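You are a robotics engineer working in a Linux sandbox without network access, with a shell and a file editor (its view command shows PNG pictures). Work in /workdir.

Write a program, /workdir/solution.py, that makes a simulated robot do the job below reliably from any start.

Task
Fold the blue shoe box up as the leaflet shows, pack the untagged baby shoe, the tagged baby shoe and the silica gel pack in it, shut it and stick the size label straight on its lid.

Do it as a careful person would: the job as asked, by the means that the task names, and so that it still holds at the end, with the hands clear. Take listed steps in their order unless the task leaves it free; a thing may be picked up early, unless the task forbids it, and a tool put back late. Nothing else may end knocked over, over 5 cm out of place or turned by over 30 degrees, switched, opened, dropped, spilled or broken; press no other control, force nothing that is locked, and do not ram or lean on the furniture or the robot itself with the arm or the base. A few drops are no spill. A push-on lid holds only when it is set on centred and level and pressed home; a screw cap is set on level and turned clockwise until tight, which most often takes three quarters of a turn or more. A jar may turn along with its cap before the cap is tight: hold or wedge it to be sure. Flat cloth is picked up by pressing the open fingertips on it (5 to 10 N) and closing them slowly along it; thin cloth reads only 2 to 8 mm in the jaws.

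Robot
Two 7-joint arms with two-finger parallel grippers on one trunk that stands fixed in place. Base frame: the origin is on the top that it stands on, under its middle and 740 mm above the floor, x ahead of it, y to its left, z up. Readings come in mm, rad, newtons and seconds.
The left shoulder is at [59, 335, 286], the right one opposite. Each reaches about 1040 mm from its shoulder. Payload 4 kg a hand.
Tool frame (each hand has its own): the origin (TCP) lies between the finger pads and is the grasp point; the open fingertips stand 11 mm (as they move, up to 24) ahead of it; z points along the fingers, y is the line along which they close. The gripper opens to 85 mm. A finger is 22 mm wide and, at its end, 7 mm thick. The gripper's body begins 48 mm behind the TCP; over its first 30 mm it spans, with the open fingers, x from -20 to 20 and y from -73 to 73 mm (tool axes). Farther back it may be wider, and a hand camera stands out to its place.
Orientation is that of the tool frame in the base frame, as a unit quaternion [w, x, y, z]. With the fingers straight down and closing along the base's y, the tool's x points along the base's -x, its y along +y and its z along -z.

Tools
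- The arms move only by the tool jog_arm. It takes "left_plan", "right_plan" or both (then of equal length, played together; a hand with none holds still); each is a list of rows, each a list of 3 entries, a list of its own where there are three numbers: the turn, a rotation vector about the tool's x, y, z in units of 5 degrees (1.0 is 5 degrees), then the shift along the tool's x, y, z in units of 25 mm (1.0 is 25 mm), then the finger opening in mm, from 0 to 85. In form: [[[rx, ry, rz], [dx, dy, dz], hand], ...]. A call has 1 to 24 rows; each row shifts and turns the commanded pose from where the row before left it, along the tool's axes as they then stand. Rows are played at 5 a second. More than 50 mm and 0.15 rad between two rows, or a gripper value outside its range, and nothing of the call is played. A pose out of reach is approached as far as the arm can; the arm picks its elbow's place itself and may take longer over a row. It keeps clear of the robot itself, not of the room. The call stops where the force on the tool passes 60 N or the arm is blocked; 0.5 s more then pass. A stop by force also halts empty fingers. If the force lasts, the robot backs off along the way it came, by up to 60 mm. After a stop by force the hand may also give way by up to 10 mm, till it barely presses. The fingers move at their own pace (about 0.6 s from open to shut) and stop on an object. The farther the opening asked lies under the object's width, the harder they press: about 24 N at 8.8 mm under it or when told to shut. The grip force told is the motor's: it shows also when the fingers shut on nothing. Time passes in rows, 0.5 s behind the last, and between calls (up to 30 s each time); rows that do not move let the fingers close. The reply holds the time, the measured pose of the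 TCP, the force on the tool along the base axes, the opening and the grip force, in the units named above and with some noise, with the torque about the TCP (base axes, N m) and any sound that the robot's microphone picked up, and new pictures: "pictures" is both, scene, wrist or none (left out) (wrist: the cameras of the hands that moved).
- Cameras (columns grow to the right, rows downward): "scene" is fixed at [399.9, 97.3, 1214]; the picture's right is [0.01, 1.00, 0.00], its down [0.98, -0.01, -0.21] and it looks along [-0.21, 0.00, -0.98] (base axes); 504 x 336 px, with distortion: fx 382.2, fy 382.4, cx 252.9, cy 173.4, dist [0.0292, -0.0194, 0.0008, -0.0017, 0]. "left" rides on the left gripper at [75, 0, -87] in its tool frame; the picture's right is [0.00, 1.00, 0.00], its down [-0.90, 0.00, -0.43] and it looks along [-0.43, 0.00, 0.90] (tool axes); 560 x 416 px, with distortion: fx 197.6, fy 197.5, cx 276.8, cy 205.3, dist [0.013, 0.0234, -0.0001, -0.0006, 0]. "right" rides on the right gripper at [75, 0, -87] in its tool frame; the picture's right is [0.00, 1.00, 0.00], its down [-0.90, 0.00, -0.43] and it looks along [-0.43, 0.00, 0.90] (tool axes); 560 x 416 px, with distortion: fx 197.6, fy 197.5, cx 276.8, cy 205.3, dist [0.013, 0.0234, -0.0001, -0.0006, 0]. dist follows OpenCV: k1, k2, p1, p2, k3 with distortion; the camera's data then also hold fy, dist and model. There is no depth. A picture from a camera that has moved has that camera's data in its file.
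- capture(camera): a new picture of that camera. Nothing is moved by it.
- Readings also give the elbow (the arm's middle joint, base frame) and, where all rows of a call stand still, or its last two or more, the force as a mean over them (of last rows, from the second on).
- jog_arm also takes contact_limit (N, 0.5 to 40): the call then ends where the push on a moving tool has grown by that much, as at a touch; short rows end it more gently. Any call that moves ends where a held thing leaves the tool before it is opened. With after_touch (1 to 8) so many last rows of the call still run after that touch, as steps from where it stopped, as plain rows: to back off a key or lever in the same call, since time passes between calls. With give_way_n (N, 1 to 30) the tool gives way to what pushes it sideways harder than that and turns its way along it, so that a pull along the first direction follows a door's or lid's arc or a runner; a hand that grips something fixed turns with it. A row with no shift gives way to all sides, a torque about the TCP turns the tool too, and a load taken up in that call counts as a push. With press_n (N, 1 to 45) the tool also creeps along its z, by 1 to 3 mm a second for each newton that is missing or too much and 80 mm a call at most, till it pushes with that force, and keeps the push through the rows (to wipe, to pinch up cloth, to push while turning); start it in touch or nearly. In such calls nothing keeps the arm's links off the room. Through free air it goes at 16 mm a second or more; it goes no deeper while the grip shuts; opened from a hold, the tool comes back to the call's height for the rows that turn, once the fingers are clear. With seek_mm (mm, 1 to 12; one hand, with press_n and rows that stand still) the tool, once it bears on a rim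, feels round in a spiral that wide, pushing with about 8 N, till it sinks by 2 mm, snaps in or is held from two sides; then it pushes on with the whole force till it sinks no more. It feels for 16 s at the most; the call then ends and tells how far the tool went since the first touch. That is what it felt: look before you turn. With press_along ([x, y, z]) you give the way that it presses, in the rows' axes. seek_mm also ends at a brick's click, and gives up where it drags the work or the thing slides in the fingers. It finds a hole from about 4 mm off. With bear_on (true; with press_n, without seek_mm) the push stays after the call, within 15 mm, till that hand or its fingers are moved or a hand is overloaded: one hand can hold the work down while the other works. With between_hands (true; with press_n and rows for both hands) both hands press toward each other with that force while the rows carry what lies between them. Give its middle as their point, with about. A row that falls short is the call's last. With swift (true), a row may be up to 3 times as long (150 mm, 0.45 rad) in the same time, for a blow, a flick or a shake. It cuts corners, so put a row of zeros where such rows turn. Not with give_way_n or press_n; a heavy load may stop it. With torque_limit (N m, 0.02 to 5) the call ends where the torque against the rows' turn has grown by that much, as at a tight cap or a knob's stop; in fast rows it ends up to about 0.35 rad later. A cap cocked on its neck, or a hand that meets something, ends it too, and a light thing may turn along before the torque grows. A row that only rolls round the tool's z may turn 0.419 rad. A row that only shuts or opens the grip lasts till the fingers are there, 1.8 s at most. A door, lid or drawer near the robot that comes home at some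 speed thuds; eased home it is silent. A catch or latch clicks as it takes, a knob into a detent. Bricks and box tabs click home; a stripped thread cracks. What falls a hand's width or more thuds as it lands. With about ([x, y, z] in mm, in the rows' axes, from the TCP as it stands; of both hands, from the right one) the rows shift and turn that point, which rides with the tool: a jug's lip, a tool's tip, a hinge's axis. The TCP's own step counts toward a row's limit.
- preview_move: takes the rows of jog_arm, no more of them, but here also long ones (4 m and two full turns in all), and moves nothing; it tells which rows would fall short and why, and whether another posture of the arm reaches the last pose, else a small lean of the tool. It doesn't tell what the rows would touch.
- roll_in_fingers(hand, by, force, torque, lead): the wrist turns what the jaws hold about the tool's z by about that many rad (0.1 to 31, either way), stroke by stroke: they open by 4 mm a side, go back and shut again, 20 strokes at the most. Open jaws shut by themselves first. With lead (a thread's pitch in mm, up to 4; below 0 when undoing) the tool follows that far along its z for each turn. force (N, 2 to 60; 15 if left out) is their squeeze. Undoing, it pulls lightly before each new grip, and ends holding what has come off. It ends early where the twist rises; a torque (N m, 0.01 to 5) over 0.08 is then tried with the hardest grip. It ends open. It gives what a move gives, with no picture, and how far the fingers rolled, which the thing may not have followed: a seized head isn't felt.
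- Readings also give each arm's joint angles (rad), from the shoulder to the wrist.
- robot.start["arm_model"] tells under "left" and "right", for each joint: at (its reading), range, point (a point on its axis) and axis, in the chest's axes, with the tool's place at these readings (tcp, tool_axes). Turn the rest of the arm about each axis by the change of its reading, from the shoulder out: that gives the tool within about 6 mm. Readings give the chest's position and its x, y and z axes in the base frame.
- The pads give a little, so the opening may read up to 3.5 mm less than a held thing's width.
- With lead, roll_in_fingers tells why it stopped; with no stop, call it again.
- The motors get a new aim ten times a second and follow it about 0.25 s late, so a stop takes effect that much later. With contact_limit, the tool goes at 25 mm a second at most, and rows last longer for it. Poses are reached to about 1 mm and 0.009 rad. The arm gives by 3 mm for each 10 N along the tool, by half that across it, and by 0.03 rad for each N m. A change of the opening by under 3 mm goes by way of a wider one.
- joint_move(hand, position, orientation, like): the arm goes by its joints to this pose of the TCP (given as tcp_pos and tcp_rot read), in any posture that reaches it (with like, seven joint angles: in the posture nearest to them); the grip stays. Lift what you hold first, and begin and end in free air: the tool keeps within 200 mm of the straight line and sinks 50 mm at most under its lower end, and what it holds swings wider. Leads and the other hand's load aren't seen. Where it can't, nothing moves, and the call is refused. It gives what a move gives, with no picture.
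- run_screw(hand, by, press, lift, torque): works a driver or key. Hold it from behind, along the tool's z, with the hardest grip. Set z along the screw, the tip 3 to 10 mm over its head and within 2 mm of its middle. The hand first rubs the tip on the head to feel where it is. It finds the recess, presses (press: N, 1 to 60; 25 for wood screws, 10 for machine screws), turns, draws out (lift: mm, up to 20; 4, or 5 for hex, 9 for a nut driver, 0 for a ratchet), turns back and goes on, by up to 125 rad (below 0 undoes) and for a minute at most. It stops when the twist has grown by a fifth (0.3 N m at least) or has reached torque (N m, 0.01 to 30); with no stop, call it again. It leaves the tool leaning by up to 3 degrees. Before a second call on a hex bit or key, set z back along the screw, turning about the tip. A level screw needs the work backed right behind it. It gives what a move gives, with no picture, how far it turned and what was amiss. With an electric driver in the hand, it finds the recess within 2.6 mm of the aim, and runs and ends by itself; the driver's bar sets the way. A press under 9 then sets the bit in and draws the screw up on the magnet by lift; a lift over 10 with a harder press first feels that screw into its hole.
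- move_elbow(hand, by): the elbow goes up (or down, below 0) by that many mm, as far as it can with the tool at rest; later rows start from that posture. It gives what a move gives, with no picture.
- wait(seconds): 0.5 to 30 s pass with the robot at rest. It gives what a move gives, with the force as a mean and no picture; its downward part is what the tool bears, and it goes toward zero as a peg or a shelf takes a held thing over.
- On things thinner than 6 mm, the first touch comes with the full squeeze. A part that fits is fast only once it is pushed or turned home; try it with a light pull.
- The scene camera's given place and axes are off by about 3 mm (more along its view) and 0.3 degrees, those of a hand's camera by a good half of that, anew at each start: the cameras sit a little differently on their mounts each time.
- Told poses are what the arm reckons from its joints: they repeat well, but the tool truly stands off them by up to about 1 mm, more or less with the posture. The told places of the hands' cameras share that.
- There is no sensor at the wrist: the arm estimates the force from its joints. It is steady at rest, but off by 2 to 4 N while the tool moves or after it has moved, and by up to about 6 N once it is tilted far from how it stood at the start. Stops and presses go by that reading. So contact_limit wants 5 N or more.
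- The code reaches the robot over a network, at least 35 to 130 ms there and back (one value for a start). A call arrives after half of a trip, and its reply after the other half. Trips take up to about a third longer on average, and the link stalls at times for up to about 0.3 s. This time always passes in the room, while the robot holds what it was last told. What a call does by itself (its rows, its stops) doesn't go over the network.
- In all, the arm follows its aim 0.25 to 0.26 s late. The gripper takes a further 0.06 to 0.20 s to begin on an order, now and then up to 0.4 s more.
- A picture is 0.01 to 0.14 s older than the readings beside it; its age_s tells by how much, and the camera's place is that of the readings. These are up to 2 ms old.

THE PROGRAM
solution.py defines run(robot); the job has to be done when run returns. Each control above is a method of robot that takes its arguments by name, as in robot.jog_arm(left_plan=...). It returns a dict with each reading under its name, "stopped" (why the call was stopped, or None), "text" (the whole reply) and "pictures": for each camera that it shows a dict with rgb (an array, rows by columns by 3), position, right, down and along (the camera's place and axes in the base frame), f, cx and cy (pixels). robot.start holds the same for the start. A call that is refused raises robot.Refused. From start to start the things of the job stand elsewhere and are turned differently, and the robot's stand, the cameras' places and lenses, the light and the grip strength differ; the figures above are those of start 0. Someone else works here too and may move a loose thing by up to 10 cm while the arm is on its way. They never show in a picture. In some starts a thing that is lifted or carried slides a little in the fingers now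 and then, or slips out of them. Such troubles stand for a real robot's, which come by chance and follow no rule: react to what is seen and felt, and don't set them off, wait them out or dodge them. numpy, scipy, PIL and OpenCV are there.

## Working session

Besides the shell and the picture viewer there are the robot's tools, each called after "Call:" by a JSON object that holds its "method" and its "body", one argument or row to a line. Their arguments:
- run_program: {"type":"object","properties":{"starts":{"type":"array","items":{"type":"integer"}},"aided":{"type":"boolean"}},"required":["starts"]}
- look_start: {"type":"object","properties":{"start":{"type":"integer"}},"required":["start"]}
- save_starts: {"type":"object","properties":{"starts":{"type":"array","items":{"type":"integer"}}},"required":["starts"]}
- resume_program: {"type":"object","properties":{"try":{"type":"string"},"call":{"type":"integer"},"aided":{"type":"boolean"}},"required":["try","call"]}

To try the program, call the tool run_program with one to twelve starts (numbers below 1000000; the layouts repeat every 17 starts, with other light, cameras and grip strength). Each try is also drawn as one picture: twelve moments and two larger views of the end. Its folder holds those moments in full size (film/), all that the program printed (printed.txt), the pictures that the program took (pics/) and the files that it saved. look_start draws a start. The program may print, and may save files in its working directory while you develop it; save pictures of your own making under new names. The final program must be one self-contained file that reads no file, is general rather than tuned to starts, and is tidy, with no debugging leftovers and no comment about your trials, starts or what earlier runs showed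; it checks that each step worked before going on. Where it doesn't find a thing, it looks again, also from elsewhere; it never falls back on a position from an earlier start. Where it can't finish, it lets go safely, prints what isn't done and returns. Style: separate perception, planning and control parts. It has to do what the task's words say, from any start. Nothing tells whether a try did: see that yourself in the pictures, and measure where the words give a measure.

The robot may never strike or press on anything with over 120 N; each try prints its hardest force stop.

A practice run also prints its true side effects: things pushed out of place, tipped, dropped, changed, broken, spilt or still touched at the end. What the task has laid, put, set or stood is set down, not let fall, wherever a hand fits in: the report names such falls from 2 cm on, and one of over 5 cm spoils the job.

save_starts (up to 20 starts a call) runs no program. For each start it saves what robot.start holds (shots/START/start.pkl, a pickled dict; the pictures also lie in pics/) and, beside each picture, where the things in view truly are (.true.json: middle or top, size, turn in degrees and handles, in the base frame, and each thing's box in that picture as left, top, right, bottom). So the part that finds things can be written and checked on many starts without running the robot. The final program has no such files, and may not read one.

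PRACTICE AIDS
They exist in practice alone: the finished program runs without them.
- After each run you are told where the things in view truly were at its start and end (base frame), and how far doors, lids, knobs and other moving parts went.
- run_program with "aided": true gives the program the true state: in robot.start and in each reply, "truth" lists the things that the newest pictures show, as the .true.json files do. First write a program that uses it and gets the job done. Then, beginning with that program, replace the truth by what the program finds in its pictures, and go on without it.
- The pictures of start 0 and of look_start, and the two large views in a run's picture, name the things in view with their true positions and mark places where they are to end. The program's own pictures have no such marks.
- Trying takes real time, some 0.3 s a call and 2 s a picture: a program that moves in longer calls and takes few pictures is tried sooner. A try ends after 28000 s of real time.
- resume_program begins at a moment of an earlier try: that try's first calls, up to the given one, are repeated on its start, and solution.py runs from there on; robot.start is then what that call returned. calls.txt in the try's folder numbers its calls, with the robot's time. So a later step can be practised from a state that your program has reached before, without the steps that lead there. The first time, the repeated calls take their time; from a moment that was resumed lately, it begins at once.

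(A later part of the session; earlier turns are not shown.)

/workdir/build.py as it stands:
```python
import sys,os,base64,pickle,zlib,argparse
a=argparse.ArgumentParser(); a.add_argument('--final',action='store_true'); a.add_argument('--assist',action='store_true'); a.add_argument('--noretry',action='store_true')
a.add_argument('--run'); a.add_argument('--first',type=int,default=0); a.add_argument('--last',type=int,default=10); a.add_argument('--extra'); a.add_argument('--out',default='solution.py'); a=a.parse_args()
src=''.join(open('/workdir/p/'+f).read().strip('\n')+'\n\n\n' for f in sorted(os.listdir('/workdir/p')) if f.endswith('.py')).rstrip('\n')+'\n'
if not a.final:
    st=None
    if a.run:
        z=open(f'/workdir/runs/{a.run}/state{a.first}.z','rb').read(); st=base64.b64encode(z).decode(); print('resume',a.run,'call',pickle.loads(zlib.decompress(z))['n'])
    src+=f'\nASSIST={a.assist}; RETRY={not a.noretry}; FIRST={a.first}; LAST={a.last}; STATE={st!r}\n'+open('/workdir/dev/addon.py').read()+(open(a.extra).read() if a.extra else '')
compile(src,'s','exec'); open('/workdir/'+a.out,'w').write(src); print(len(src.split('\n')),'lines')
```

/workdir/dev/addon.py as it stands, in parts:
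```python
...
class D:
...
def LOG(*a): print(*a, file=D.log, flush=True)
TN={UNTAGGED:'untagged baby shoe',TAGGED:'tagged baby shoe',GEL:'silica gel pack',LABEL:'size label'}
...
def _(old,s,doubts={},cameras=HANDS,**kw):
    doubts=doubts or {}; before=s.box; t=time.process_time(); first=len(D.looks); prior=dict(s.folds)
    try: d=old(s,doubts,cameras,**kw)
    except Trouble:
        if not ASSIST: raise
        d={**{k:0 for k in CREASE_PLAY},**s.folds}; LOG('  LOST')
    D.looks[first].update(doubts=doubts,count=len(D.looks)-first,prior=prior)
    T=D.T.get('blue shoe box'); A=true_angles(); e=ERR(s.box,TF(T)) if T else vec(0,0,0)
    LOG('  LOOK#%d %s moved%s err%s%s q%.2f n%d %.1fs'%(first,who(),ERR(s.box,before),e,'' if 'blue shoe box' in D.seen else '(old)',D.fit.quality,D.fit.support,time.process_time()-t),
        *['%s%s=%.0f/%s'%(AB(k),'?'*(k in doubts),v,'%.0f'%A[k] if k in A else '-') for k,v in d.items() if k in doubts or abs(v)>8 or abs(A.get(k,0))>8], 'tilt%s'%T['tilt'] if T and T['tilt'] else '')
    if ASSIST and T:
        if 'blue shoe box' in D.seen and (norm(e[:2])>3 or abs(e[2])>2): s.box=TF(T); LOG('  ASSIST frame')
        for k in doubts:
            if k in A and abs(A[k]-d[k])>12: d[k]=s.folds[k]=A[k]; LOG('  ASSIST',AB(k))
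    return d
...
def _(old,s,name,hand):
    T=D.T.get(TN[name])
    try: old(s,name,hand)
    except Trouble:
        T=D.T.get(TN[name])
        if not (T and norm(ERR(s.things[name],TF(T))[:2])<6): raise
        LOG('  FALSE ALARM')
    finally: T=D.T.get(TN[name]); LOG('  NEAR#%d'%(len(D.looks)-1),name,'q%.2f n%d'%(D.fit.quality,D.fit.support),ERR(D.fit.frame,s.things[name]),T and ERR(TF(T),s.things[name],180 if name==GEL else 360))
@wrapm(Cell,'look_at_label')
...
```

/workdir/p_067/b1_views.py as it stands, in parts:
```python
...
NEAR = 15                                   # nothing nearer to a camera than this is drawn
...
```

```bash
cd /workdir; python - <<'E'
s=open('dev/addon.py').read()
a=s.index("    except Trouble:\n        T=D.T.get(TN[name])\n        if not (T and"); b=s.index("    finally: T=D.T.get(TN[name]); LOG('  NEAR")
s=s[:a]+s[b:]
open('dev/addon.py','w').write(s)
E
python build.py; python mtest.py 14 | grep -v click | tail -2; cp -r p p_069
```

```text
2890 lines
  PLAN choose_label_hold (('left', 0, 25), ('left', 0, 45), np.float64(0.0)) 0s
== END call 288 t590
```

Call:
{"method": "run_program", "body": {
  "starts": [102,103,104,107,116,110,111,112,113,114,115,118],
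  "aided": true
}}

```text
start 102: the program ran to its end; ended at 572 s after 264 calls; force stops 1, the hardest at 68 N; side effects: none; picture: runs/069_start102/film.png
truly, at the start (base frame, mm): blue shoe box middle [227.0, 219.0, 2.0], turned 84.0 degrees; untagged baby shoe middle [237.0, -278.0, 31.0], turned -35.0 degrees; blue shoe box inside top [223.0, 219.0, 3.0], turned 84.0 degrees; tagged baby shoe middle [230.0, -121.0, 31.0], turned 86.0 degrees; silica gel pack middle [94.0, -75.0, 13.0], turned 128.0 degrees; size label middle [261.0, 594.0, 75.0], turned 76.0 degrees; blue shoe box left front ear middle [316.0, 74.0, 2.0], turned to -0.0 degrees (shut 90.0, open 0.0); label feeder middle [225.0, 603.0, 38.0], turned 76.0 degrees; blue shoe box front wall middle [330.0, 209.0, 2.0], turned to 0.0 degrees (shut 90.0, open 0.0); blue shoe box left outer wall middle [213.0, 74.0, 2.0], turned to -0.0 degrees (shut 90.0, open 0.0); shoe strap middle [223.0, -121.0, 46.0], turned to -0.0 degrees (shut 0.0, open 110.0); blue shoe box left wall top middle [209.0, 33.0, 2.0], turned to 0.0 degrees (shut 90.0, open 0.0); baby shoe tag middle [204.0, -120.0, 52.0], turned to -0.0 degrees (shut -10.0, open 30.0); blue shoe box left inner wall middle [205.0, -7.0, 2.0], turned to 0.0 degrees (shut 90.0, open 0.0); blue shoe box right inner wall middle [249.0, 445.0, 2.0], turned to 0.0 degrees (shut 90.0, open 0.0); blue shoe box right front ear middle [343.0, 343.0, 2.0], turned to -0.0 degrees (shut 90.0, open 0.0)
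truly, at the end (base frame, mm): blue shoe box middle [301.0, 119.0, 2.0], turned 81.0 degrees; size label middle [261.0, 594.0, 75.0], turned 76.0 degrees; blue shoe box lid middle [294.0, 121.0, 93.0], turned to 77.6 degrees (shut 90.0, open 0.0); blue shoe box tuck flap middle [360.0, 110.0, 76.0], turned to 97.7 degrees (shut 90.0, open 0.0); blue shoe box left wall top middle [285.0, 16.0, 77.0], turned to 87.2 degrees (shut 90.0, open 0.0); blue shoe box right wall top middle [318.0, 223.0, 77.0], turned to 87.4 degrees (shut 90.0, open 0.0); blue shoe box front wall middle [367.0, 109.0, 39.0], turned to 89.5 degrees (shut 90.0, open 0.0); blue shoe box left lid wing middle [287.0, 23.0, 66.0], turned to 88.8 degrees (shut 90.0, open 0.0); blue shoe box right lid wing middle [317.0, 216.0, 66.0], turned to 88.9 degrees (shut 90.0, open 0.0); blue shoe box left inner wall middle [285.0, 19.0, 40.0], turned to 92.4 degrees (shut 90.0, open 0.0); blue shoe box right inner wall middle [317.0, 220.0, 40.0], turned to 92.1 degrees (shut 90.0, open 0.0); blue shoe box left outer wall middle [284.0, 12.0, 39.0], turned to 89.6 degrees (shut 90.0, open 0.0); blue shoe box back wall middle [234.0, 130.0, 39.0], turned to 87.2 degrees (shut 90.0, open 0.0); blue shoe box right outer wall middle [318.0, 227.0, 39.0], turned to 89.6 degrees (shut 90.0, open 0.0)
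truly, parts that move: blue shoe box left front ear turns from 90 (shut) to 0 (open) degrees: -0 at the start, -46 to 96.8 on the way, 89.6 at the end; blue shoe box front wall turns from 90 (shut) to 0 (open) degrees: 0 at the start, 0 to 147 on the way, 89.5 at the end; blue shoe box left outer wall turns from 90 (shut) to 0 (open) degrees: -0 at the start, -1.4 to 90.4 on the way, 89.6 at the end; shoe strap turns from 0 (shut) to 110 (open) degrees: -0 at the start, -0 to -0 on the way, -0 at the end; blue shoe box left wall top turns from 90 (shut) to 0 (open) degrees: 0 at the start, -1.5 to 90 on the way, 87.2 at the end; baby shoe tag turns from -10 (shut) to 30 (open) degrees: -0 at the start, -0 to -0 on the way, -0 at the end; blue shoe box left inner wall turns from 90 (shut) to 0 (open) degrees: 0 at the start, -0.1 to 131 on the way, 92.4 at the end; blue shoe box right inner wall turns from 90 (shut) to 0 (open) degrees: 0 at the start, 0 to 131.8 on the way, 92.1 at the end
stopped in 9 shut the box Blocked('a hand was blocked')

start 103: the program ran to its end; ended at 817 s after 377 calls; force stops 0; side effects: none; picture: runs/069_start103/film.png
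truly, at the start (base frame, mm): blue shoe box middle [480.0, -92.0, 2.0], turned 144.0 degrees; untagged baby shoe middle [803.0, -417.0, 31.0], turned -26.0 degrees; blue shoe box inside top [478.0, -95.0, 3.0], turned 144.0 degrees; tagged baby shoe middle [653.0, -372.0, 31.0], turned 136.0 degrees; silica gel pack middle [444.0, -440.0, 13.0], turned -110.0 degrees; size label middle [184.0, -48.0, 75.0], turned 110.0 degrees; blue shoe box front wall middle [542.0, -8.0, 2.0], turned to 0.0 degrees (shut 90.0, open 0.0); blue shoe box right front ear middle [432.0, 71.0, 2.0], turned to -0.0 degrees (shut 90.0, open 0.0); baby shoe tag middle [635.0, -391.0, 52.0], turned to 0.0 degrees (shut -10.0, open 30.0); shoe strap middle [648.0, -376.0, 46.0], turned to -0.0 degrees (shut 0.0, open 110.0); blue shoe box left front ear middle [650.0, -89.0, 2.0], turned to -0.0 degrees (shut 90.0, open 0.0); blue shoe box left lid wing middle [459.0, -333.0, 2.0], turned to 0.0 degrees (shut 90.0, open 0.0); blue shoe box right outer wall middle [362.0, -6.0, 2.0], turned to -0.0 degrees (shut 90.0, open 0.0); leaflet middle [233.0, -605.0, 133.0], turned 145.0 degrees; blue shoe box left outer wall middle [598.0, -178.0, 2.0], turned to -0.0 degrees (shut 90.0, open 0.0); blue shoe box right wall top middle [329.0, 18.0, 2.0], turned to 0.0 degrees (shut 90.0, open 0.0)
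truly, at the end (base frame, mm): size label middle [298.0, 161.0, 75.0], turned 83.0 degrees; leaflet middle [233.0, -605.0, 133.0], turned 145.0 degrees; masking tape middle [410.0, -863.0, 13.0], turned 135.0 degrees; blue shoe box right wall top middle [304.0, 247.0, 77.0], turned to 80.8 degrees (shut 90.0, open 0.0)
truly, parts that move: blue shoe box front wall turns from 90 (shut) to 0 (open) degrees: 0 at the start, 0 to 144.9 on the way, 89.3 at the end; blue shoe box right front ear turns from 90 (shut) to 0 (open) degrees: -0 at the start, -45.8 to 96.9 on the way, 89.6 at the end; baby shoe tag turns from -10 (shut) to 30 (open) degrees: 0 at the start, 0 to 0 on the way, 0 at the end; shoe strap turns from 0 (shut) to 110 (open) degrees: -0 at the start, -0 to -0 on the way, -0 at the end; blue shoe box left front ear turns from 90 (shut) to 0 (open) degrees: -0 at the start, -22.9 to 94.7 on the way, 89.6 at the end; blue shoe box left lid wing turns from 90 (shut) to 0 (open) degrees: 0 at the start, -0.3 to 92.6 on the way, 89.2 at the end; blue shoe box right outer wall turns from 90 (shut) to 0 (open) degrees: -0 at the start, -0.4 to 90.4 on the way, 89.7 at the end; blue shoe box left outer wall turns from 90 (shut) to 0 (open) degrees: -0 at the start, -0 to 90.4 on the way, 89.7 at the end
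end

start 104: the program ran to its end; ended at 732 s after 343 calls; force stops 0; side effects: none; picture: runs/069_start104/film.png
truly, at the start (base frame, mm): blue shoe box middle [267.0, -253.0, 2.0], turned 76.0 degrees; untagged baby shoe middle [228.0, -683.0, 31.0], turned -142.0 degrees; blue shoe box inside top [263.0, -252.0, 3.0], turned 76.0 degrees; tagged baby shoe middle [235.0, -560.0, 31.0], turned 87.0 degrees; silica gel pack middle [16.0, -487.0, 13.0], turned -23.0 degrees; size label middle [212.0, 137.0, 75.0], turned 127.0 degrees; shoe strap middle [232.0, -689.0, 46.0], turned to -0.0 degrees (shut 0.0, open 110.0); baby shoe tag middle [208.0, -559.0, 52.0], turned to -0.0 degrees (shut -10.0, open 30.0); shoe strap middle [228.0, -559.0, 46.0], turned to -0.0 degrees (shut 0.0, open 110.0); blue shoe box right front ear middle [400.0, -148.0, 2.0], turned to -0.0 degrees (shut 90.0, open 0.0); blue shoe box right inner wall middle [323.0, -33.0, 2.0], turned to 0.0 degrees (shut 90.0, open 0.0); blue shoe box right wall top middle [313.0, -72.0, 2.0], turned to 0.0 degrees (shut 90.0, open 0.0); blue shoe box left inner wall middle [211.0, -473.0, 2.0], turned to 0.0 degrees (shut 90.0, open 0.0); blue shoe box right outer wall middle [303.0, -112.0, 2.0], turned to -0.0 degrees (shut 90.0, open 0.0); blue shoe box left wall top middle [221.0, -434.0, 2.0], turned to 0.0 degrees (shut 90.0, open 0.0)
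truly, at the end (base frame, mm): blue shoe box middle [293.0, -121.0, 2.0], turned 99.0 degrees; size label middle [292.0, -100.0, 76.0], turned 99.0 degrees
truly, parts that move: shoe strap turns from 0 (shut) to 110 (open) degrees: -0 at the start, -0 to -0 on the way, -0 at the end; baby shoe tag turns from -10 (shut) to 30 (open) degrees: -0 at the start, -0 to -0 on the way, -0 at the end; shoe strap turns from 0 (shut) to 110 (open) degrees: -0 at the start, -0 to -0 on the way, -0 at the end; blue shoe box right front ear turns from 90 (shut) to 0 (open) degrees: -0 at the start, -45.8 to 96.3 on the way, 89.6 at the end; blue shoe box right inner wall turns from 90 (shut) to 0 (open) degrees: 0 at the start, 0 to 128.5 on the way, 93.9 at the end; blue shoe box right wall top turns from 90 (shut) to 0 (open) degrees: 0 at the start, -1.4 to 89.3 on the way, 86.2 at the end; blue shoe box left inner wall turns from 90 (shut) to 0 (open) degrees: 0 at the start, 0 to 129.4 on the way, 94.7 at the end; blue shoe box right outer wall turns from 90 (shut) to 0 (open) degrees: -0 at the start, -0.5 to 90.4 on the way, 89.7 at the end
end

start 107: the program ran to its end; ended at 724 s after 361 calls; force stops 0; side effects: none; picture: runs/069_start107/film.png
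truly, at the start (base frame, mm): blue shoe box middle [313.0, 265.0, 2.0], turned 101.0 degrees; untagged baby shoe middle [97.0, -198.0, 31.0], turned 58.0 degrees; blue shoe box inside top [309.0, 264.0, 3.0], turned 101.0 degrees; tagged baby shoe middle [204.0, -29.0, 31.0], turned 141.0 degrees; silica gel pack middle [101.0, -33.0, 13.0], turned -21.0 degrees; size label middle [108.0, 531.0, 75.0], turned 83.0 degrees; blue shoe box left inner wall middle [355.0, 41.0, 2.0], turned to 0.0 degrees (shut 90.0, open 0.0); blue shoe box left wall top middle [347.0, 81.0, 2.0], turned to 0.0 degrees (shut 90.0, open 0.0); blue shoe box left outer wall middle [340.0, 121.0, 2.0], turned to -0.0 degrees (shut 90.0, open 0.0); shoe strap middle [200.0, -35.0, 46.0], turned to -0.0 degrees (shut 0.0, open 110.0); blue shoe box left front ear middle [438.0, 151.0, 2.0], turned to -0.0 degrees (shut 90.0, open 0.0); baby shoe tag middle [188.0, -50.0, 52.0], turned to 0.0 degrees (shut -10.0, open 30.0); blue shoe box left back ear middle [237.0, 113.0, 2.0], turned to 0.0 degrees (shut 90.0, open 0.0); blue shoe box right inner wall middle [271.0, 488.0, 2.0], turned to 0.0 degrees (shut 90.0, open 0.0); blue shoe box right front ear middle [389.0, 416.0, 2.0], turned to -0.0 degrees (shut 90.0, open 0.0); blue shoe box right wall top middle [278.0, 448.0, 2.0], turned to 0.0 degrees (shut 90.0, open 0.0)
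truly, at the end (base frame, mm): blue shoe box middle [300.0, 125.0, 2.0], turned 80.0 degrees; size label middle [310.0, 144.0, 75.0], turned 81.0 degrees; label feeder middle [74.0, 536.0, 38.0], turned 82.0 degrees
truly, parts that move: blue shoe box left inner wall turns from 90 (shut) to 0 (open) degrees: 0 at the start, 0 to 127.1 on the way, 96.4 at the end; blue shoe box left wall top turns from 90 (shut) to 0 (open) degrees: 0 at the start, 0 to 87.4 on the way, 83.8 at the end; blue shoe box left outer wall turns from 90 (shut) to 0 (open) degrees: -0 at the start, -1.6 to 90.3 on the way, 89.7 at the end; shoe strap turns from 0 (shut) to 110 (open) degrees: -0 at the start, -0 to -0 on the way, -0 at the end; blue shoe box left front ear turns from 90 (shut) to 0 (open) degrees: -0 at the start, -45.8 to 99.1 on the way, 89.6 at the end; baby shoe tag turns from -10 (shut) to 30 (open) degrees: 0 at the start, 0 to 0 on the way, 0 at the end; blue shoe box left back ear turns from 90 (shut) to 0 (open) degrees: 0 at the start, 0 to 90 on the way, 89.6 at the end; blue shoe box right inner wall turns from 90 (shut) to 0 (open) degrees: 0 at the start, -0.1 to 129.3 on the way, 95.8 at the end
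end

start 116: the program ran to its end; ended at 1069 s after 480 calls; force stops 0; side effects: none; picture: runs/069_start116/film.png
truly, at the start (base frame, mm): blue shoe box middle [238.0, 221.0, 2.0], turned -119.0 degrees; untagged baby shoe middle [86.0, 656.0, 31.0], turned 72.0 degrees; blue shoe box inside top [242.0, 219.0, 3.0], turned -119.0 degrees; tagged baby shoe middle [166.0, 528.0, 31.0], turned -116.0 degrees; silica gel pack middle [33.0, 569.0, 13.0], turned -177.0 degrees; size label middle [206.0, -90.0, 75.0], turned -126.0 degrees; blue shoe box right lid wing middle [360.0, 12.0, 2.0], turned to 0.0 degrees (shut 90.0, open 0.0); blue shoe box lid middle [420.0, 122.0, 2.0], turned to -0.0 degrees (shut 90.0, open 0.0); leaflet middle [638.0, 436.0, 133.0], turned -77.0 degrees; blue shoe box right back ear middle [264.0, 53.0, 2.0], turned to 0.0 degrees (shut 90.0, open 0.0); blue shoe box tuck flap middle [506.0, 75.0, 2.0], turned to -0.0 degrees (shut 90.0, open 0.0); label feeder middle [236.0, -112.0, 38.0], turned -126.0 degrees; blue shoe box back wall middle [330.0, 171.0, 2.0], turned to -0.0 degrees (shut 90.0, open 0.0); blue shoe box left inner wall middle [347.0, 420.0, 2.0], turned to 0.0 degrees (shut 90.0, open 0.0); blue shoe box right outer wall middle [169.0, 93.0, 2.0], turned to -0.0 degrees (shut 90.0, open 0.0); blue shoe box left wall top middle [328.0, 385.0, 2.0], turned to 0.0 degrees (shut 90.0, open 0.0)
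truly, at the end (base frame, mm): size label middle [287.0, 121.0, 76.0], turned 81.0 degrees; leaflet middle [638.0, 436.0, 133.0], turned -77.0 degrees; pink insole middle [355.0, -844.0, 20.0], turned -90.0 degrees; insole rest middle [355.0, -845.0, 9.0], turned -90.0 degrees
truly, parts that move: blue shoe box right lid wing turns from 90 (shut) to 0 (open) degrees: 0 at the start, 0 to 92.6 on the way, 88.3 at the end; blue shoe box lid turns from 90 (shut) to 0 (open) degrees: -0 at the start, -0 to 94.3 on the way, 94.3 at the end; blue shoe box right back ear turns from 90 (shut) to 0 (open) degrees: 0 at the start, 0 to 90.1 on the way, 89.6 at the end; blue shoe box tuck flap turns from 90 (shut) to 0 (open) degrees: -0 at the start, -0 to 101.6 on the way, 85 at the end; blue shoe box back wall turns from 90 (shut) to 0 (open) degrees: -0 at the start, -0 to 88.4 on the way, 87.7 at the end; blue shoe box left inner wall turns from 90 (shut) to 0 (open) degrees: 0 at the start, -0.1 to 127.8 on the way, 95.2 at the end; blue shoe box right outer wall turns from 90 (shut) to 0 (open) degrees: -0 at the start, -0 to 90.4 on the way, 89.7 at the end; blue shoe box left wall top turns from 90 (shut) to 0 (open) degrees: 0 at the start, -0.8 to 88.2 on the way, 84.5 at the end
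end

start 110: the program ran to its end; ended at 673 s after 336 calls; force stops 0; side effects: none; picture: runs/069_start110/film.png
truly, at the start (base frame, mm): blue shoe box middle [246.0, 145.0, 2.0], turned 99.0 degrees; untagged baby shoe middle [296.0, -234.0, 31.0], turned -168.0 degrees; blue shoe box inside top [243.0, 144.0, 3.0], turned 99.0 degrees; tagged baby shoe middle [36.0, -191.0, 31.0], turned 136.0 degrees; silica gel pack middle [160.0, -324.0, 13.0], turned -161.0 degrees; size label middle [335.0, 554.0, 75.0], turned 126.0 degrees; shoe strap middle [298.0, -241.0, 46.0], turned to -0.0 degrees (shut 0.0, open 110.0); blue shoe box right front ear middle [326.0, 295.0, 2.0], turned to -0.0 degrees (shut 90.0, open 0.0); blue shoe box left inner wall middle [284.0, -80.0, 2.0], turned to 0.0 degrees (shut 90.0, open 0.0); blue shoe box front wall middle [349.0, 162.0, 2.0], turned to 0.0 degrees (shut 90.0, open 0.0); blue shoe box left front ear middle [370.0, 28.0, 2.0], turned to -0.0 degrees (shut 90.0, open 0.0); blue shoe box left wall top middle [277.0, -40.0, 2.0], turned to 0.0 degrees (shut 90.0, open 0.0); blue shoe box left outer wall middle [271.0, 1.0, 2.0], turned to -0.0 degrees (shut 90.0, open 0.0); blue shoe box right outer wall middle [222.0, 289.0, 2.0], turned to -0.0 degrees (shut 90.0, open 0.0); label feeder middle [305.0, 532.0, 38.0], turned 126.0 degrees; blue shoe box right wall top middle [216.0, 329.0, 2.0], turned to 0.0 degrees (shut 90.0, open 0.0)
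truly, at the end (base frame, mm): size label middle [308.0, 136.0, 75.0], turned 81.0 degrees; label feeder middle [306.0, 533.0, 38.0], turned 126.0 degrees
truly, parts that move: shoe strap turns from 0 (shut) to 110 (open) degrees: -0 at the start, -0 to -0 on the way, -0 at the end; blue shoe box right front ear turns from 90 (shut) to 0 (open) degrees: -0 at the start, -27.9 to 96.3 on the way, 89.6 at the end; blue shoe box left inner wall turns from 90 (shut) to 0 (open) degrees: 0 at the start, 0 to 129.7 on the way, 96.1 at the end; blue shoe box front wall turns from 90 (shut) to 0 (open) degrees: 0 at the start, 0 to 146.9 on the way, 89.1 at the end; blue shoe box left front ear turns from 90 (shut) to 0 (open) degrees: -0 at the start, -45.7 to 95 on the way, 89.6 at the end; blue shoe box left wall top turns from 90 (shut) to 0 (open) degrees: 0 at the start, -1.4 to 86.1 on the way, 83.5 at the end; blue shoe box left outer wall turns from 90 (shut) to 0 (open) degrees: -0 at the start, -1.4 to 90.4 on the way, 89.7 at the end; blue shoe box right outer wall turns from 90 (shut) to 0 (open) degrees: -0 at the start, -0 to 90.3 on the way, 89.7 at the end
end

start 111: the program ran to its end; ended at 722 s after 374 calls; force stops 0; side effects: none; picture: runs/069_start111/film.png
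truly, at the start (base frame, mm): blue shoe box middle [326.0, -256.0, 2.0], turned 93.0 degrees; untagged baby shoe middle [289.0, -712.0, 31.0], turned -173.0 degrees; blue shoe box inside top [322.0, -256.0, 3.0], turned 93.0 degrees; tagged baby shoe middle [157.0, -555.0, 31.0], turned -108.0 degrees; silica gel pack middle [9.0, -506.0, 13.0], turned 41.0 degrees; size label middle [186.0, 102.0, 75.0], turned 57.0 degrees; shoe strap middle [290.0, -719.0, 46.0], turned to -0.0 degrees (shut 0.0, open 110.0); baby shoe tag middle [182.0, -563.0, 52.0], turned to 0.0 degrees (shut -10.0, open 30.0); shoe strap middle [163.0, -557.0, 46.0], turned to -0.0 degrees (shut 0.0, open 110.0); blue shoe box right front ear middle [421.0, -115.0, 2.0], turned to -0.0 degrees (shut 90.0, open 0.0); blue shoe box right inner wall middle [313.0, -29.0, 2.0], turned to 0.0 degrees (shut 90.0, open 0.0); blue shoe box right wall top middle [315.0, -69.0, 2.0], turned to 0.0 degrees (shut 90.0, open 0.0); masking tape middle [-270.0, -750.0, 13.0], turned 90.0 degrees; blue shoe box right outer wall middle [318.0, -110.0, 2.0], turned to -0.0 degrees (shut 90.0, open 0.0); blue shoe box front wall middle [430.0, -249.0, 2.0], turned to 0.0 degrees (shut 90.0, open 0.0)
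truly, at the end (base frame, mm): blue shoe box middle [295.0, -126.0, 2.0], turned 98.0 degrees; size label middle [295.0, -105.0, 76.0], turned 99.0 degrees
truly, parts that move: shoe strap turns from 0 (shut) to 110 (open) degrees: -0 at the start, -0 to -0 on the way, -0 at the end; baby shoe tag turns from -10 (shut) to 30 (open) degrees: 0 at the start, 0 to 0 on the way, 0 at the end; shoe strap turns from 0 (shut) to 110 (open) degrees: -0 at the start, -0 to -0 on the way, -0 at the end; blue shoe box right front ear turns from 90 (shut) to 0 (open) degrees: -0 at the start, -45.8 to 97.5 on the way, 89.6 at the end; blue shoe box right inner wall turns from 90 (shut) to 0 (open) degrees: 0 at the start, 0 to 130.2 on the way, 96.1 at the end; blue shoe box right wall top turns from 90 (shut) to 0 (open) degrees: 0 at the start, -0.8 to 88.1 on the way, 83.9 at the end; blue shoe box right outer wall turns from 90 (shut) to 0 (open) degrees: -0 at the start, -0.7 to 90.4 on the way, 89.7 at the end; blue shoe box front wall turns from 90 (shut) to 0 (open) degrees: 0 at the start, 0 to 145.6 on the way, 89.3 at the end
end

start 112: the program ran to its end; ended at 709 s after 335 calls; force stops 0; side effects: none; picture: runs/069_start112/film.png
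truly, at the start (base frame, mm): blue shoe box middle [258.0, -279.0, 2.0], turned 71.0 degrees; untagged baby shoe middle [18.0, -518.0, 31.0], turned 124.0 degrees; blue shoe box inside top [254.0, -277.0, 3.0], turned 71.0 degrees; tagged baby shoe middle [225.0, -663.0, 31.0], turned 25.0 degrees; silica gel pack middle [392.0, -486.0, 13.0], turned 136.0 degrees; size label middle [167.0, 49.0, 75.0], turned 102.0 degrees; shoe strap middle [222.0, -657.0, 46.0], turned to -0.0 degrees (shut 0.0, open 110.0); baby shoe tag middle [214.0, -639.0, 52.0], turned to 0.0 degrees (shut -10.0, open 30.0); blue shoe box right front ear middle [400.0, -185.0, 2.0], turned to -0.0 degrees (shut 90.0, open 0.0); blue shoe box right inner wall middle [333.0, -64.0, 2.0], turned to 0.0 degrees (shut 90.0, open 0.0); blue shoe box left front ear middle [310.0, -440.0, 2.0], turned to -0.0 degrees (shut 90.0, open 0.0); blue shoe box right wall top middle [320.0, -102.0, 2.0], turned to 0.0 degrees (shut 90.0, open 0.0); blue shoe box right outer wall middle [307.0, -141.0, 2.0], turned to -0.0 degrees (shut 90.0, open 0.0); blue shoe box left inner wall middle [183.0, -493.0, 2.0], turned to 0.0 degrees (shut 90.0, open 0.0); blue shoe box left wall top middle [196.0, -455.0, 2.0], turned to 0.0 degrees (shut 90.0, open 0.0); blue shoe box front wall middle [356.0, -313.0, 2.0], turned to 0.0 degrees (shut 90.0, open 0.0)
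truly, at the end (base frame, mm): blue shoe box middle [301.0, -127.0, 2.0], turned 100.0 degrees; size label middle [302.0, -104.0, 75.0], turned 101.0 degrees
truly, parts that move: shoe strap turns from 0 (shut) to 110 (open) degrees: -0 at the start, -0 to -0 on the way, -0 at the end; baby shoe tag turns from -10 (shut) to 30 (open) degrees: 0 at the start, 0 to 0 on the way, 0 at the end; blue shoe box right front ear turns from 90 (shut) to 0 (open) degrees: -0 at the start, -45.9 to 96.5 on the way, 89.6 at the end; blue shoe box right inner wall turns from 90 (shut) to 0 (open) degrees: 0 at the start, 0 to 130.1 on the way, 96.2 at the end; blue shoe box left front ear turns from 90 (shut) to 0 (open) degrees: -0 at the start, -27.9 to 95.4 on the way, 89.6 at the end; blue shoe box right wall top turns from 90 (shut) to 0 (open) degrees: 0 at the start, -1.2 to 87.4 on the way, 83.6 at the end; blue shoe box right outer wall turns from 90 (shut) to 0 (open) degrees: -0 at the start, -1.2 to 90.5 on the way, 89.7 at the end; blue shoe box left inner wall turns from 90 (shut) to 0 (open) degrees: 0 at the start, 0 to 130.5 on the way, 96.9 at the end
end

start 113: the program ran to its end; ended at 767 s after 357 calls; force stops 0; side effects: none; picture: runs/069_start113/film.png
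truly, at the start (base frame, mm): blue shoe box middle [263.0, -201.0, 2.0], turned 63.0 degrees; untagged baby shoe middle [237.0, -665.0, 31.0], turned -163.0 degrees; blue shoe box inside top [260.0, -199.0, 3.0], turned 63.0 degrees; tagged baby shoe middle [0.0, -484.0, 31.0], turned 23.0 degrees; silica gel pack middle [216.0, -531.0, 13.0], turned 6.0 degrees; size label middle [215.0, 152.0, 75.0], turned 64.0 degrees; blue shoe box right wall top middle [347.0, -34.0, 2.0], turned to 0.0 degrees (shut 90.0, open 0.0); blue shoe box right outer wall middle [329.0, -70.0, 2.0], turned to -0.0 degrees (shut 90.0, open 0.0); blue shoe box right inner wall middle [365.0, 2.0, 2.0], turned to 0.0 degrees (shut 90.0, open 0.0); blue shoe box right front ear middle [416.0, -126.0, 2.0], turned to -0.0 degrees (shut 90.0, open 0.0); blue shoe box right back ear middle [232.0, -34.0, 2.0], turned to 0.0 degrees (shut 90.0, open 0.0); blue shoe box front wall middle [356.0, -247.0, 2.0], turned to 0.0 degrees (shut 90.0, open 0.0); blue shoe box left front ear middle [294.0, -367.0, 2.0], turned to -0.0 degrees (shut 90.0, open 0.0); shoe strap middle [239.0, -672.0, 46.0], turned to -0.0 degrees (shut 0.0, open 110.0); blue shoe box back wall middle [170.0, -154.0, 2.0], turned to -0.0 degrees (shut 90.0, open 0.0); blue shoe box right lid wing middle [135.0, 4.0, 2.0], turned to 0.0 degrees (shut 90.0, open 0.0)
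truly, at the end (base frame, mm): blue shoe box middle [293.0, -126.0, 2.0], turned 99.0 degrees; size label middle [292.0, -102.0, 76.0], turned 100.0 degrees
truly, parts that move: blue shoe box right wall top turns from 90 (shut) to 0 (open) degrees: 0 at the start, -0.5 to 88.2 on the way, 85.2 at the end; blue shoe box right outer wall turns from 90 (shut) to 0 (open) degrees: -0 at the start, -1 to 90.4 on the way, 89.7 at the end; blue shoe box right inner wall turns from 90 (shut) to 0 (open) degrees: 0 at the start, 0 to 130.2 on the way, 94.6 at the end; blue shoe box right front ear turns from 90 (shut) to 0 (open) degrees: -0 at the start, -45.6 to 96 on the way, 89.6 at the end; blue shoe box right back ear turns from 90 (shut) to 0 (open) degrees: 0 at the start, 0 to 90 on the way, 89.6 at the end; blue shoe box front wall turns from 90 (shut) to 0 (open) degrees: 0 at the start, 0 to 146.6 on the way, 89.8 at the end; blue shoe box left front ear turns from 90 (shut) to 0 (open) degrees: -0 at the start, -27.8 to 96.9 on the way, 89.6 at the end; shoe strap turns from 0 (shut) to 110 (open) degrees: -0 at the start, -0 to -0 on the way, -0 at the end
end

start 114: the program ran to its end; ended at 801 s after 374 calls; force stops 0; side effects: none; picture: runs/069_start114/film.png
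truly, at the start (base frame, mm): blue shoe box middle [308.0, 91.0, 2.0], turned 86.0 degrees; untagged baby shoe middle [233.0, -392.0, 31.0], turned -144.0 degrees; blue shoe box inside top [304.0, 91.0, 3.0], turned 86.0 degrees; tagged baby shoe middle [299.0, -250.0, 31.0], turned 113.0 degrees; silica gel pack middle [119.0, -112.0, 13.0], turned 140.0 degrees; size label middle [302.0, 424.0, 75.0], turned 99.0 degrees; blue shoe box right front ear middle [421.0, 218.0, 2.0], turned to -0.0 degrees (shut 90.0, open 0.0); blue shoe box front wall middle [412.0, 83.0, 2.0], turned to 0.0 degrees (shut 90.0, open 0.0); blue shoe box right outer wall middle [320.0, 237.0, 2.0], turned to 0.0 degrees (shut 90.0, open 0.0); shoe strap middle [293.0, -253.0, 46.0], turned to -0.0 degrees (shut 0.0, open 110.0); blue shoe box right wall top middle [323.0, 277.0, 2.0], turned to -0.0 degrees (shut 90.0, open 0.0); baby shoe tag middle [275.0, -260.0, 52.0], turned to -0.0 degrees (shut -10.0, open 30.0); blue shoe box right inner wall middle [326.0, 317.0, 2.0], turned to -0.0 degrees (shut 90.0, open 0.0); blue shoe box left front ear middle [400.0, -52.0, 2.0], turned to 0.0 degrees (shut 90.0, open 0.0); blue shoe box right back ear middle [217.0, 234.0, 2.0], turned to 0.0 degrees (shut 90.0, open 0.0); blue shoe box back wall middle [205.0, 99.0, 2.0], turned to -0.0 degrees (shut 90.0, open 0.0)
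truly, at the end (base frame, mm): blue shoe box middle [295.0, 127.0, 2.0], turned 80.0 degrees; size label middle [303.0, 146.0, 75.0], turned 80.0 degrees; label feeder middle [268.0, 419.0, 38.0], turned 98.0 degrees
truly, parts that move: blue shoe box right front ear turns from 90 (shut) to 0 (open) degrees: -0 at the start, -25.1 to 96.7 on the way, 89.6 at the end; blue shoe box front wall turns from 90 (shut) to 0 (open) degrees: 0 at the start, 0 to 145.7 on the way, 89.7 at the end; blue shoe box right outer wall turns from 90 (shut) to 0 (open) degrees: 0 at the start, 0 to 90.4 on the way, 89.7 at the end; shoe strap turns from 0 (shut) to 110 (open) degrees: -0 at the start, -0 to -0 on the way, -0 at the end; blue shoe box right wall top turns from 90 (shut) to 0 (open) degrees: -0 at the start, -1.2 to 88.9 on the way, 80.6 at the end; baby shoe tag turns from -10 (shut) to 30 (open) degrees: -0 at the start, -0 to -0 on the way, 0 at the end; blue shoe box right inner wall turns from 90 (shut) to 0 (open) degrees: -0 at the start, -0.1 to 129.8 on the way, 99.6 at the end; blue shoe box left front ear turns from 90 (shut) to 0 (open) degrees: 0 at the start, -46 to 93.8 on the way, 89.6 at the end
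end

start 115: the program ran to its end; ended at 712 s after 351 calls; force stops 0; side effects: none; picture: runs/069_start115/film.png
truly, at the start (base frame, mm): blue shoe box middle [293.0, -202.0, 2.0], turned 106.0 degrees; untagged baby shoe middle [151.0, -710.0, 31.0], turned -5.0 degrees; blue shoe box inside top [289.0, -203.0, 3.0], turned 106.0 degrees; tagged baby shoe middle [346.0, -654.0, 31.0], turned -1.0 degrees; silica gel pack middle [161.0, -519.0, 13.0], turned 80.0 degrees; size label middle [193.0, 122.0, 75.0], turned 87.0 degrees; blue shoe box left wall top middle [345.0, -382.0, 2.0], turned to 0.0 degrees (shut 90.0, open 0.0); blue shoe box left inner wall middle [356.0, -420.0, 2.0], turned to 0.0 degrees (shut 90.0, open 0.0); blue shoe box left outer wall middle [333.0, -343.0, 2.0], turned to -0.0 degrees (shut 90.0, open 0.0); blue shoe box left front ear middle [429.0, -304.0, 2.0], turned to -0.0 degrees (shut 90.0, open 0.0); blue shoe box right front ear middle [354.0, -44.0, 2.0], turned to -0.0 degrees (shut 90.0, open 0.0); blue shoe box front wall middle [393.0, -173.0, 2.0], turned to 0.0 degrees (shut 90.0, open 0.0); blue shoe box left back ear middle [232.0, -361.0, 2.0], turned to 0.0 degrees (shut 90.0, open 0.0); baby shoe tag middle [346.0, -628.0, 52.0], turned to 0.0 degrees (shut -10.0, open 30.0); shoe strap middle [346.0, -647.0, 46.0], turned to -0.0 degrees (shut 0.0, open 110.0); blue shoe box back wall middle [193.0, -231.0, 2.0], turned to -0.0 degrees (shut 90.0, open 0.0)
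truly, at the end (base frame, mm): blue shoe box middle [300.0, -121.0, 2.0], turned 100.0 degrees; size label middle [300.0, -99.0, 76.0], turned 101.0 degrees
truly, parts that move: blue shoe box left wall top turns from 90 (shut) to 0 (open) degrees: 0 at the start, -1.2 to 93.4 on the way, 85.1 at the end; blue shoe box left inner wall turns from 90 (shut) to 0 (open) degrees: 0 at the start, -0.1 to 130.2 on the way, 95.2 at the end; blue shoe box left outer wall turns from 90 (shut) to 0 (open) degrees: -0 at the start, -0 to 90.4 on the way, 89.7 at the end; blue shoe box left front ear turns from 90 (shut) to 0 (open) degrees: -0 at the start, -27.5 to 97.4 on the way, 89.6 at the end; blue shoe box right front ear turns from 90 (shut) to 0 (open) degrees: -0 at the start, -45.9 to 95.6 on the way, 89.6 at the end; blue shoe box front wall turns from 90 (shut) to 0 (open) degrees: 0 at the start, 0 to 146.5 on the way, 89.4 at the end; blue shoe box left back ear turns from 90 (shut) to 0 (open) degrees: 0 at the start, 0 to 91.1 on the way, 89.6 at the end; baby shoe tag turns from -10 (shut) to 30 (open) degrees: 0 at the start, 0 to 0 on the way, -0 at the end
end

start 118: the program ran to its end; ended at 667 s after 336 calls; force stops 0; side effects: none; picture: runs/069_start118/film.png
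truly, at the start (base frame, mm): blue shoe box middle [276.0, 90.0, 2.0], turned 88.0 degrees; untagged baby shoe middle [356.0, -306.0, 31.0], turned -113.0 degrees; blue shoe box inside top [272.0, 90.0, 3.0], turned 88.0 degrees; tagged baby shoe middle [11.0, -168.0, 31.0], turned 103.0 degrees; silica gel pack middle [157.0, -242.0, 13.0], turned 171.0 degrees; size label middle [327.0, 458.0, 75.0], turned 124.0 degrees; blue shoe box right front ear middle [382.0, 222.0, 2.0], turned to -0.0 degrees (shut 90.0, open 0.0); blue shoe box front wall middle [380.0, 87.0, 2.0], turned to 0.0 degrees (shut 90.0, open 0.0); shoe strap middle [363.0, -309.0, 46.0], turned to -0.0 degrees (shut 0.0, open 110.0); blue shoe box left front ear middle [375.0, -48.0, 2.0], turned to -0.0 degrees (shut 90.0, open 0.0); blue shoe box right outer wall middle [280.0, 236.0, 2.0], turned to -0.0 degrees (shut 90.0, open 0.0); blue shoe box right wall top middle [281.0, 277.0, 2.0], turned to 0.0 degrees (shut 90.0, open 0.0); blue shoe box right inner wall middle [282.0, 317.0, 2.0], turned to 0.0 degrees (shut 90.0, open 0.0); blue shoe box left inner wall middle [270.0, -137.0, 2.0], turned to 0.0 degrees (shut 90.0, open 0.0); blue shoe box left wall top middle [271.0, -97.0, 2.0], turned to 0.0 degrees (shut 90.0, open 0.0); blue shoe box left outer wall middle [272.0, -56.0, 2.0], turned to -0.0 degrees (shut 90.0, open 0.0)
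truly, at the end (base frame, mm): size label middle [303.0, 141.0, 75.0], turned 81.0 degrees; label feeder middle [296.0, 439.0, 38.0], turned 125.0 degrees
truly, parts that move: blue shoe box right front ear turns from 90 (shut) to 0 (open) degrees: -0 at the start, -25.3 to 96.2 on the way, 89.6 at the end; blue shoe box front wall turns from 90 (shut) to 0 (open) degrees: 0 at the start, 0 to 145.8 on the way, 89.5 at the end; shoe strap turns from 0 (shut) to 110 (open) degrees: -0 at the start, -0 to -0 on the way, -0 at the end; blue shoe box left front ear turns from 90 (shut) to 0 (open) degrees: -0 at the start, -46 to 95.6 on the way, 89.6 at the end; blue shoe box right outer wall turns from 90 (shut) to 0 (open) degrees: -0 at the start, -0 to 90.4 on the way, 89.7 at the end; blue shoe box right wall top turns from 90 (shut) to 0 (open) degrees: 0 at the start, -1 to 91.7 on the way, 84.3 at the end; blue shoe box right inner wall turns from 90 (shut) to 0 (open) degrees: 0 at the start, -0.1 to 131.1 on the way, 96 at the end; blue shoe box left inner wall turns from 90 (shut) to 0 (open) degrees: 0 at the start, 0 to 127.1 on the way, 95.9 at the end
end
```

```bash
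cd /workdir; grep -H "TROUBLE\|PACKED.*False\|FALSE\|LOST" runs/069*/log.txt | cut -c1-220; grep -v "^   ? " runs/069_start102/log.txt | awk '/== 9/{f=1} f' | cut -c1-260
```

```text
runs/069_start102/log.txt:  TROUBLE Blocked('a hand was blocked') ['shut', 'shut_lid', 'work', 'move', 'move', '<lambda>', '_', 'play']
runs/069_start111/log.txt:  TROUBLE Slipped('the thing slipped out of the fingers') ['pack', 'carry_over_slot', '<lambda>', '_', 'play']
runs/069_start111/log.txt:  TROUBLE Slipped('the thing slipped out of the fingers') ['pack', 'carry_over_slot', '<lambda>', '_', 'play']
runs/069_start111/log.txt:  TROUBLE Slipped('the thing slipped out of the fingers') ['pack', 'carry_over_slot', '<lambda>', '_', 'play']
runs/069_start114/log.txt:  TROUBLE Trouble('the untagged shoe is no longer where it was') ['pack', 'pick_up', '<lambda>', '_', 'expect_unmoved']
runs/069_start118/log.txt:  TROUBLE Trouble('the untagged shoe is no longer where it was') ['pack', 'pick_up', '<lambda>', '_', 'expect_unmoved']
== 9 shut the box call 223 t471
 224 t475 fold_flap> 16 r [180.   0. 321.] r-114 j-0.5/-0.3 el73 l [358. 218. 142.] r6 j-0.0/-0.0 el5
  TRUE right [-0.6  0.1  1.8] 0.00
  TRUE left [ 1.2 -1.2 -0.7] 0.38
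  LOOK#74 fold_flap moved[-0.7  0.4  0.3] err[-1.  -0.6  0.3] q0.85 n358 0.3s front=90/90 back=84/- rfe=90/90 rbe=90/90 ro=89/90 rt=89/89 ri=90/90 lfe=90/- lbe=90/- lo=90/- lt=91/- li=90/- 
 227 t479 fold_flap 7 l e[-0.5 -0.5  0. ] F[ 1. -0. -1.] w9.7 r6
 228 t482 fold_flap 8 r e[-0.2  0.4  0.6] F[-0.  1.  1.] w2.7 r-62
 230 t490 fold_flap 32 r e[-0.4  0.4  0.4] F[2. 1. 1.] w30.0 r-92
 231 t492 fold_flap 5 l e[-0.6 -0.9  0.5] F[ 1.  1. -1.] w22.9 r6
 232 t496 shut_lid> 13 l [242. 320. 235.] r41 j0.4/0.4 el22 r [179. -47. 235.] r-161 j-0.1/-0.1 el5
  LOOK#76 shut_lid moved[-2.3 -0.7 -0.1] err[-0.4 -0.9  0.2] q0.82 n284 0.3s front=90/- back=82/- flap?=52/55 rfe=90/- rbe=90/90 ro=89/90 rt=90/88 ri=90/- lfe=90/- lbe=88/90 lo=91/90 lt=90/88 li=90/- 
 235 t499 shut_lid 8 l e[-0.4 -0.7  0.1] F[1. 1. 0.] w2.7 r34 r e[ 0.8 -0.2  0.1] F[-0.  1.  1.] w2.7 r-162
 236 t505 shut_lid 23 l e[ 0.  -1.   0.8] F[2. 1. 2.] w3.1 r4 r e[ 0.5 -0.8  1.1] F[-2. -1.  3.] w3.1 r-43
  TIGHT shut_lid  left reach -12 at 4/8 [387. 199. 130.] [625. 113.   4.] roll 4 at 4
 237 t507 shut_lid 8 l e[-0.9 -1.   0.6] F[ 2.  0. -1.] w19.9 r-1
 238 t512 shut_lid 20 l e[-0.8 -0.6 -0.2] F[ 1.  0. -2.] w85.3 r161
 239 t515 shut_lid 8 r e[ 0.  -0.2 -0.6] F[1. 0. 0.] w19.9 r-41
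 242 t524 set_backstop 29 r e[ 1.6 -0.2  0.2] F[-0.  2.  1.] w0.0 r9
 244 t531 shut_lid 27 l e[-0.9 -0.4  1.8] F[1. 2. 4.] w85.3 r116
  LOOK#78 shut_lid moved[0.1 0.5 0.7] err[-0.2 -1.4 -0.1] q0.98 n693 0.6s front=90/90 back=87/87 lid?=71/71 flap?=96/100 rfe=90/90 rbe=90/- rw=89/89 ro=90/- rt=89/88 ri=90/92 lfe=89/- lbe=90/90 lw=89/- lo=90/- lt=90/- li=90/- 
 247 t537 shut_lid 22 l e[-0.8 -1.6  0.9] F[-1.  0. -2.] w85.3 r50
 248 t538 shut_lid 4 r e[0.7 0.1 0.9] F[-0.  1. -1.] w0.0 r10
 251 t548 begin_afresh> 32 r [ 400. -600.  330.] r2 j0.1/0.2 el16
  TRUE right [ 0.8  0.3 -3.5] 0.36
  UNWIND right begin_afresh [-0.5  0.3  0.2  1.4 -0.1  1.4  0. ] [-0.6  0.3  0.2  1.4 -0.   1.4  0. ]
 254 t554 view_box> 16 l [351. 273. 241.] r59 j-0.5/-0.5 el15 r [301. -43. 241.] r-13 j-0.4/-0.5 el45
  TRUE left [ 0.9 -0.7  0.9] 0.00
  TRUE right [ 1.   0.  -1.8] 0.00
  LOOK#80 shut_lid moved[ 1.7 -6.5  0. ] err[ 0.6 -1.9 -0.1] q0.98 n487 0.5s front=90/90 back=86/- lid=91/78 flap=86/98 rfe=87/- rbe=90/90 rw=89/89 ro=90/90 rt=90/88 ri=90/- lfe=90/- lbe=90/- lw=89/89 lo=88/90 lt=89/88 li=90/92 
 258 t557 shut_lid> 7 l [347. 113. 171.] r48 j-0.6/-0.7 el86
   ! 259 ['stopped in row 4 (left hand): the force on the tool passed its limit at 68 N (the readings are from after the stop); the commanded pose is now the measured one']
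 259 t558 shut_lid 18 l e[0. 0. 0.] F[1. 1. 6.] w85.7 r55
  TROUBLE Blocked('a hand was blocked') ['shut', 'shut_lid', 'work', 'move', 'move', '<lambda>', '_', 'play']
  state#82 {'rt': 87, 'flap': 98, 'lo': 90, 'front': 90, 'lid': 78, 'lw': 89, 'back': 87, 'rw': 89, 'li': 92, 'ro': 90, 'ri': 92, 'lt': 87}
 263 t565 let_go 13 l e[ 1.   0.4 -1.7] F[ 0.  1. -0.] w85.3 r42
 264 t572 let_go 13 r e[-0.3  0.1  0.3] F[-0.  1.  0.] w85.3 r-10
```

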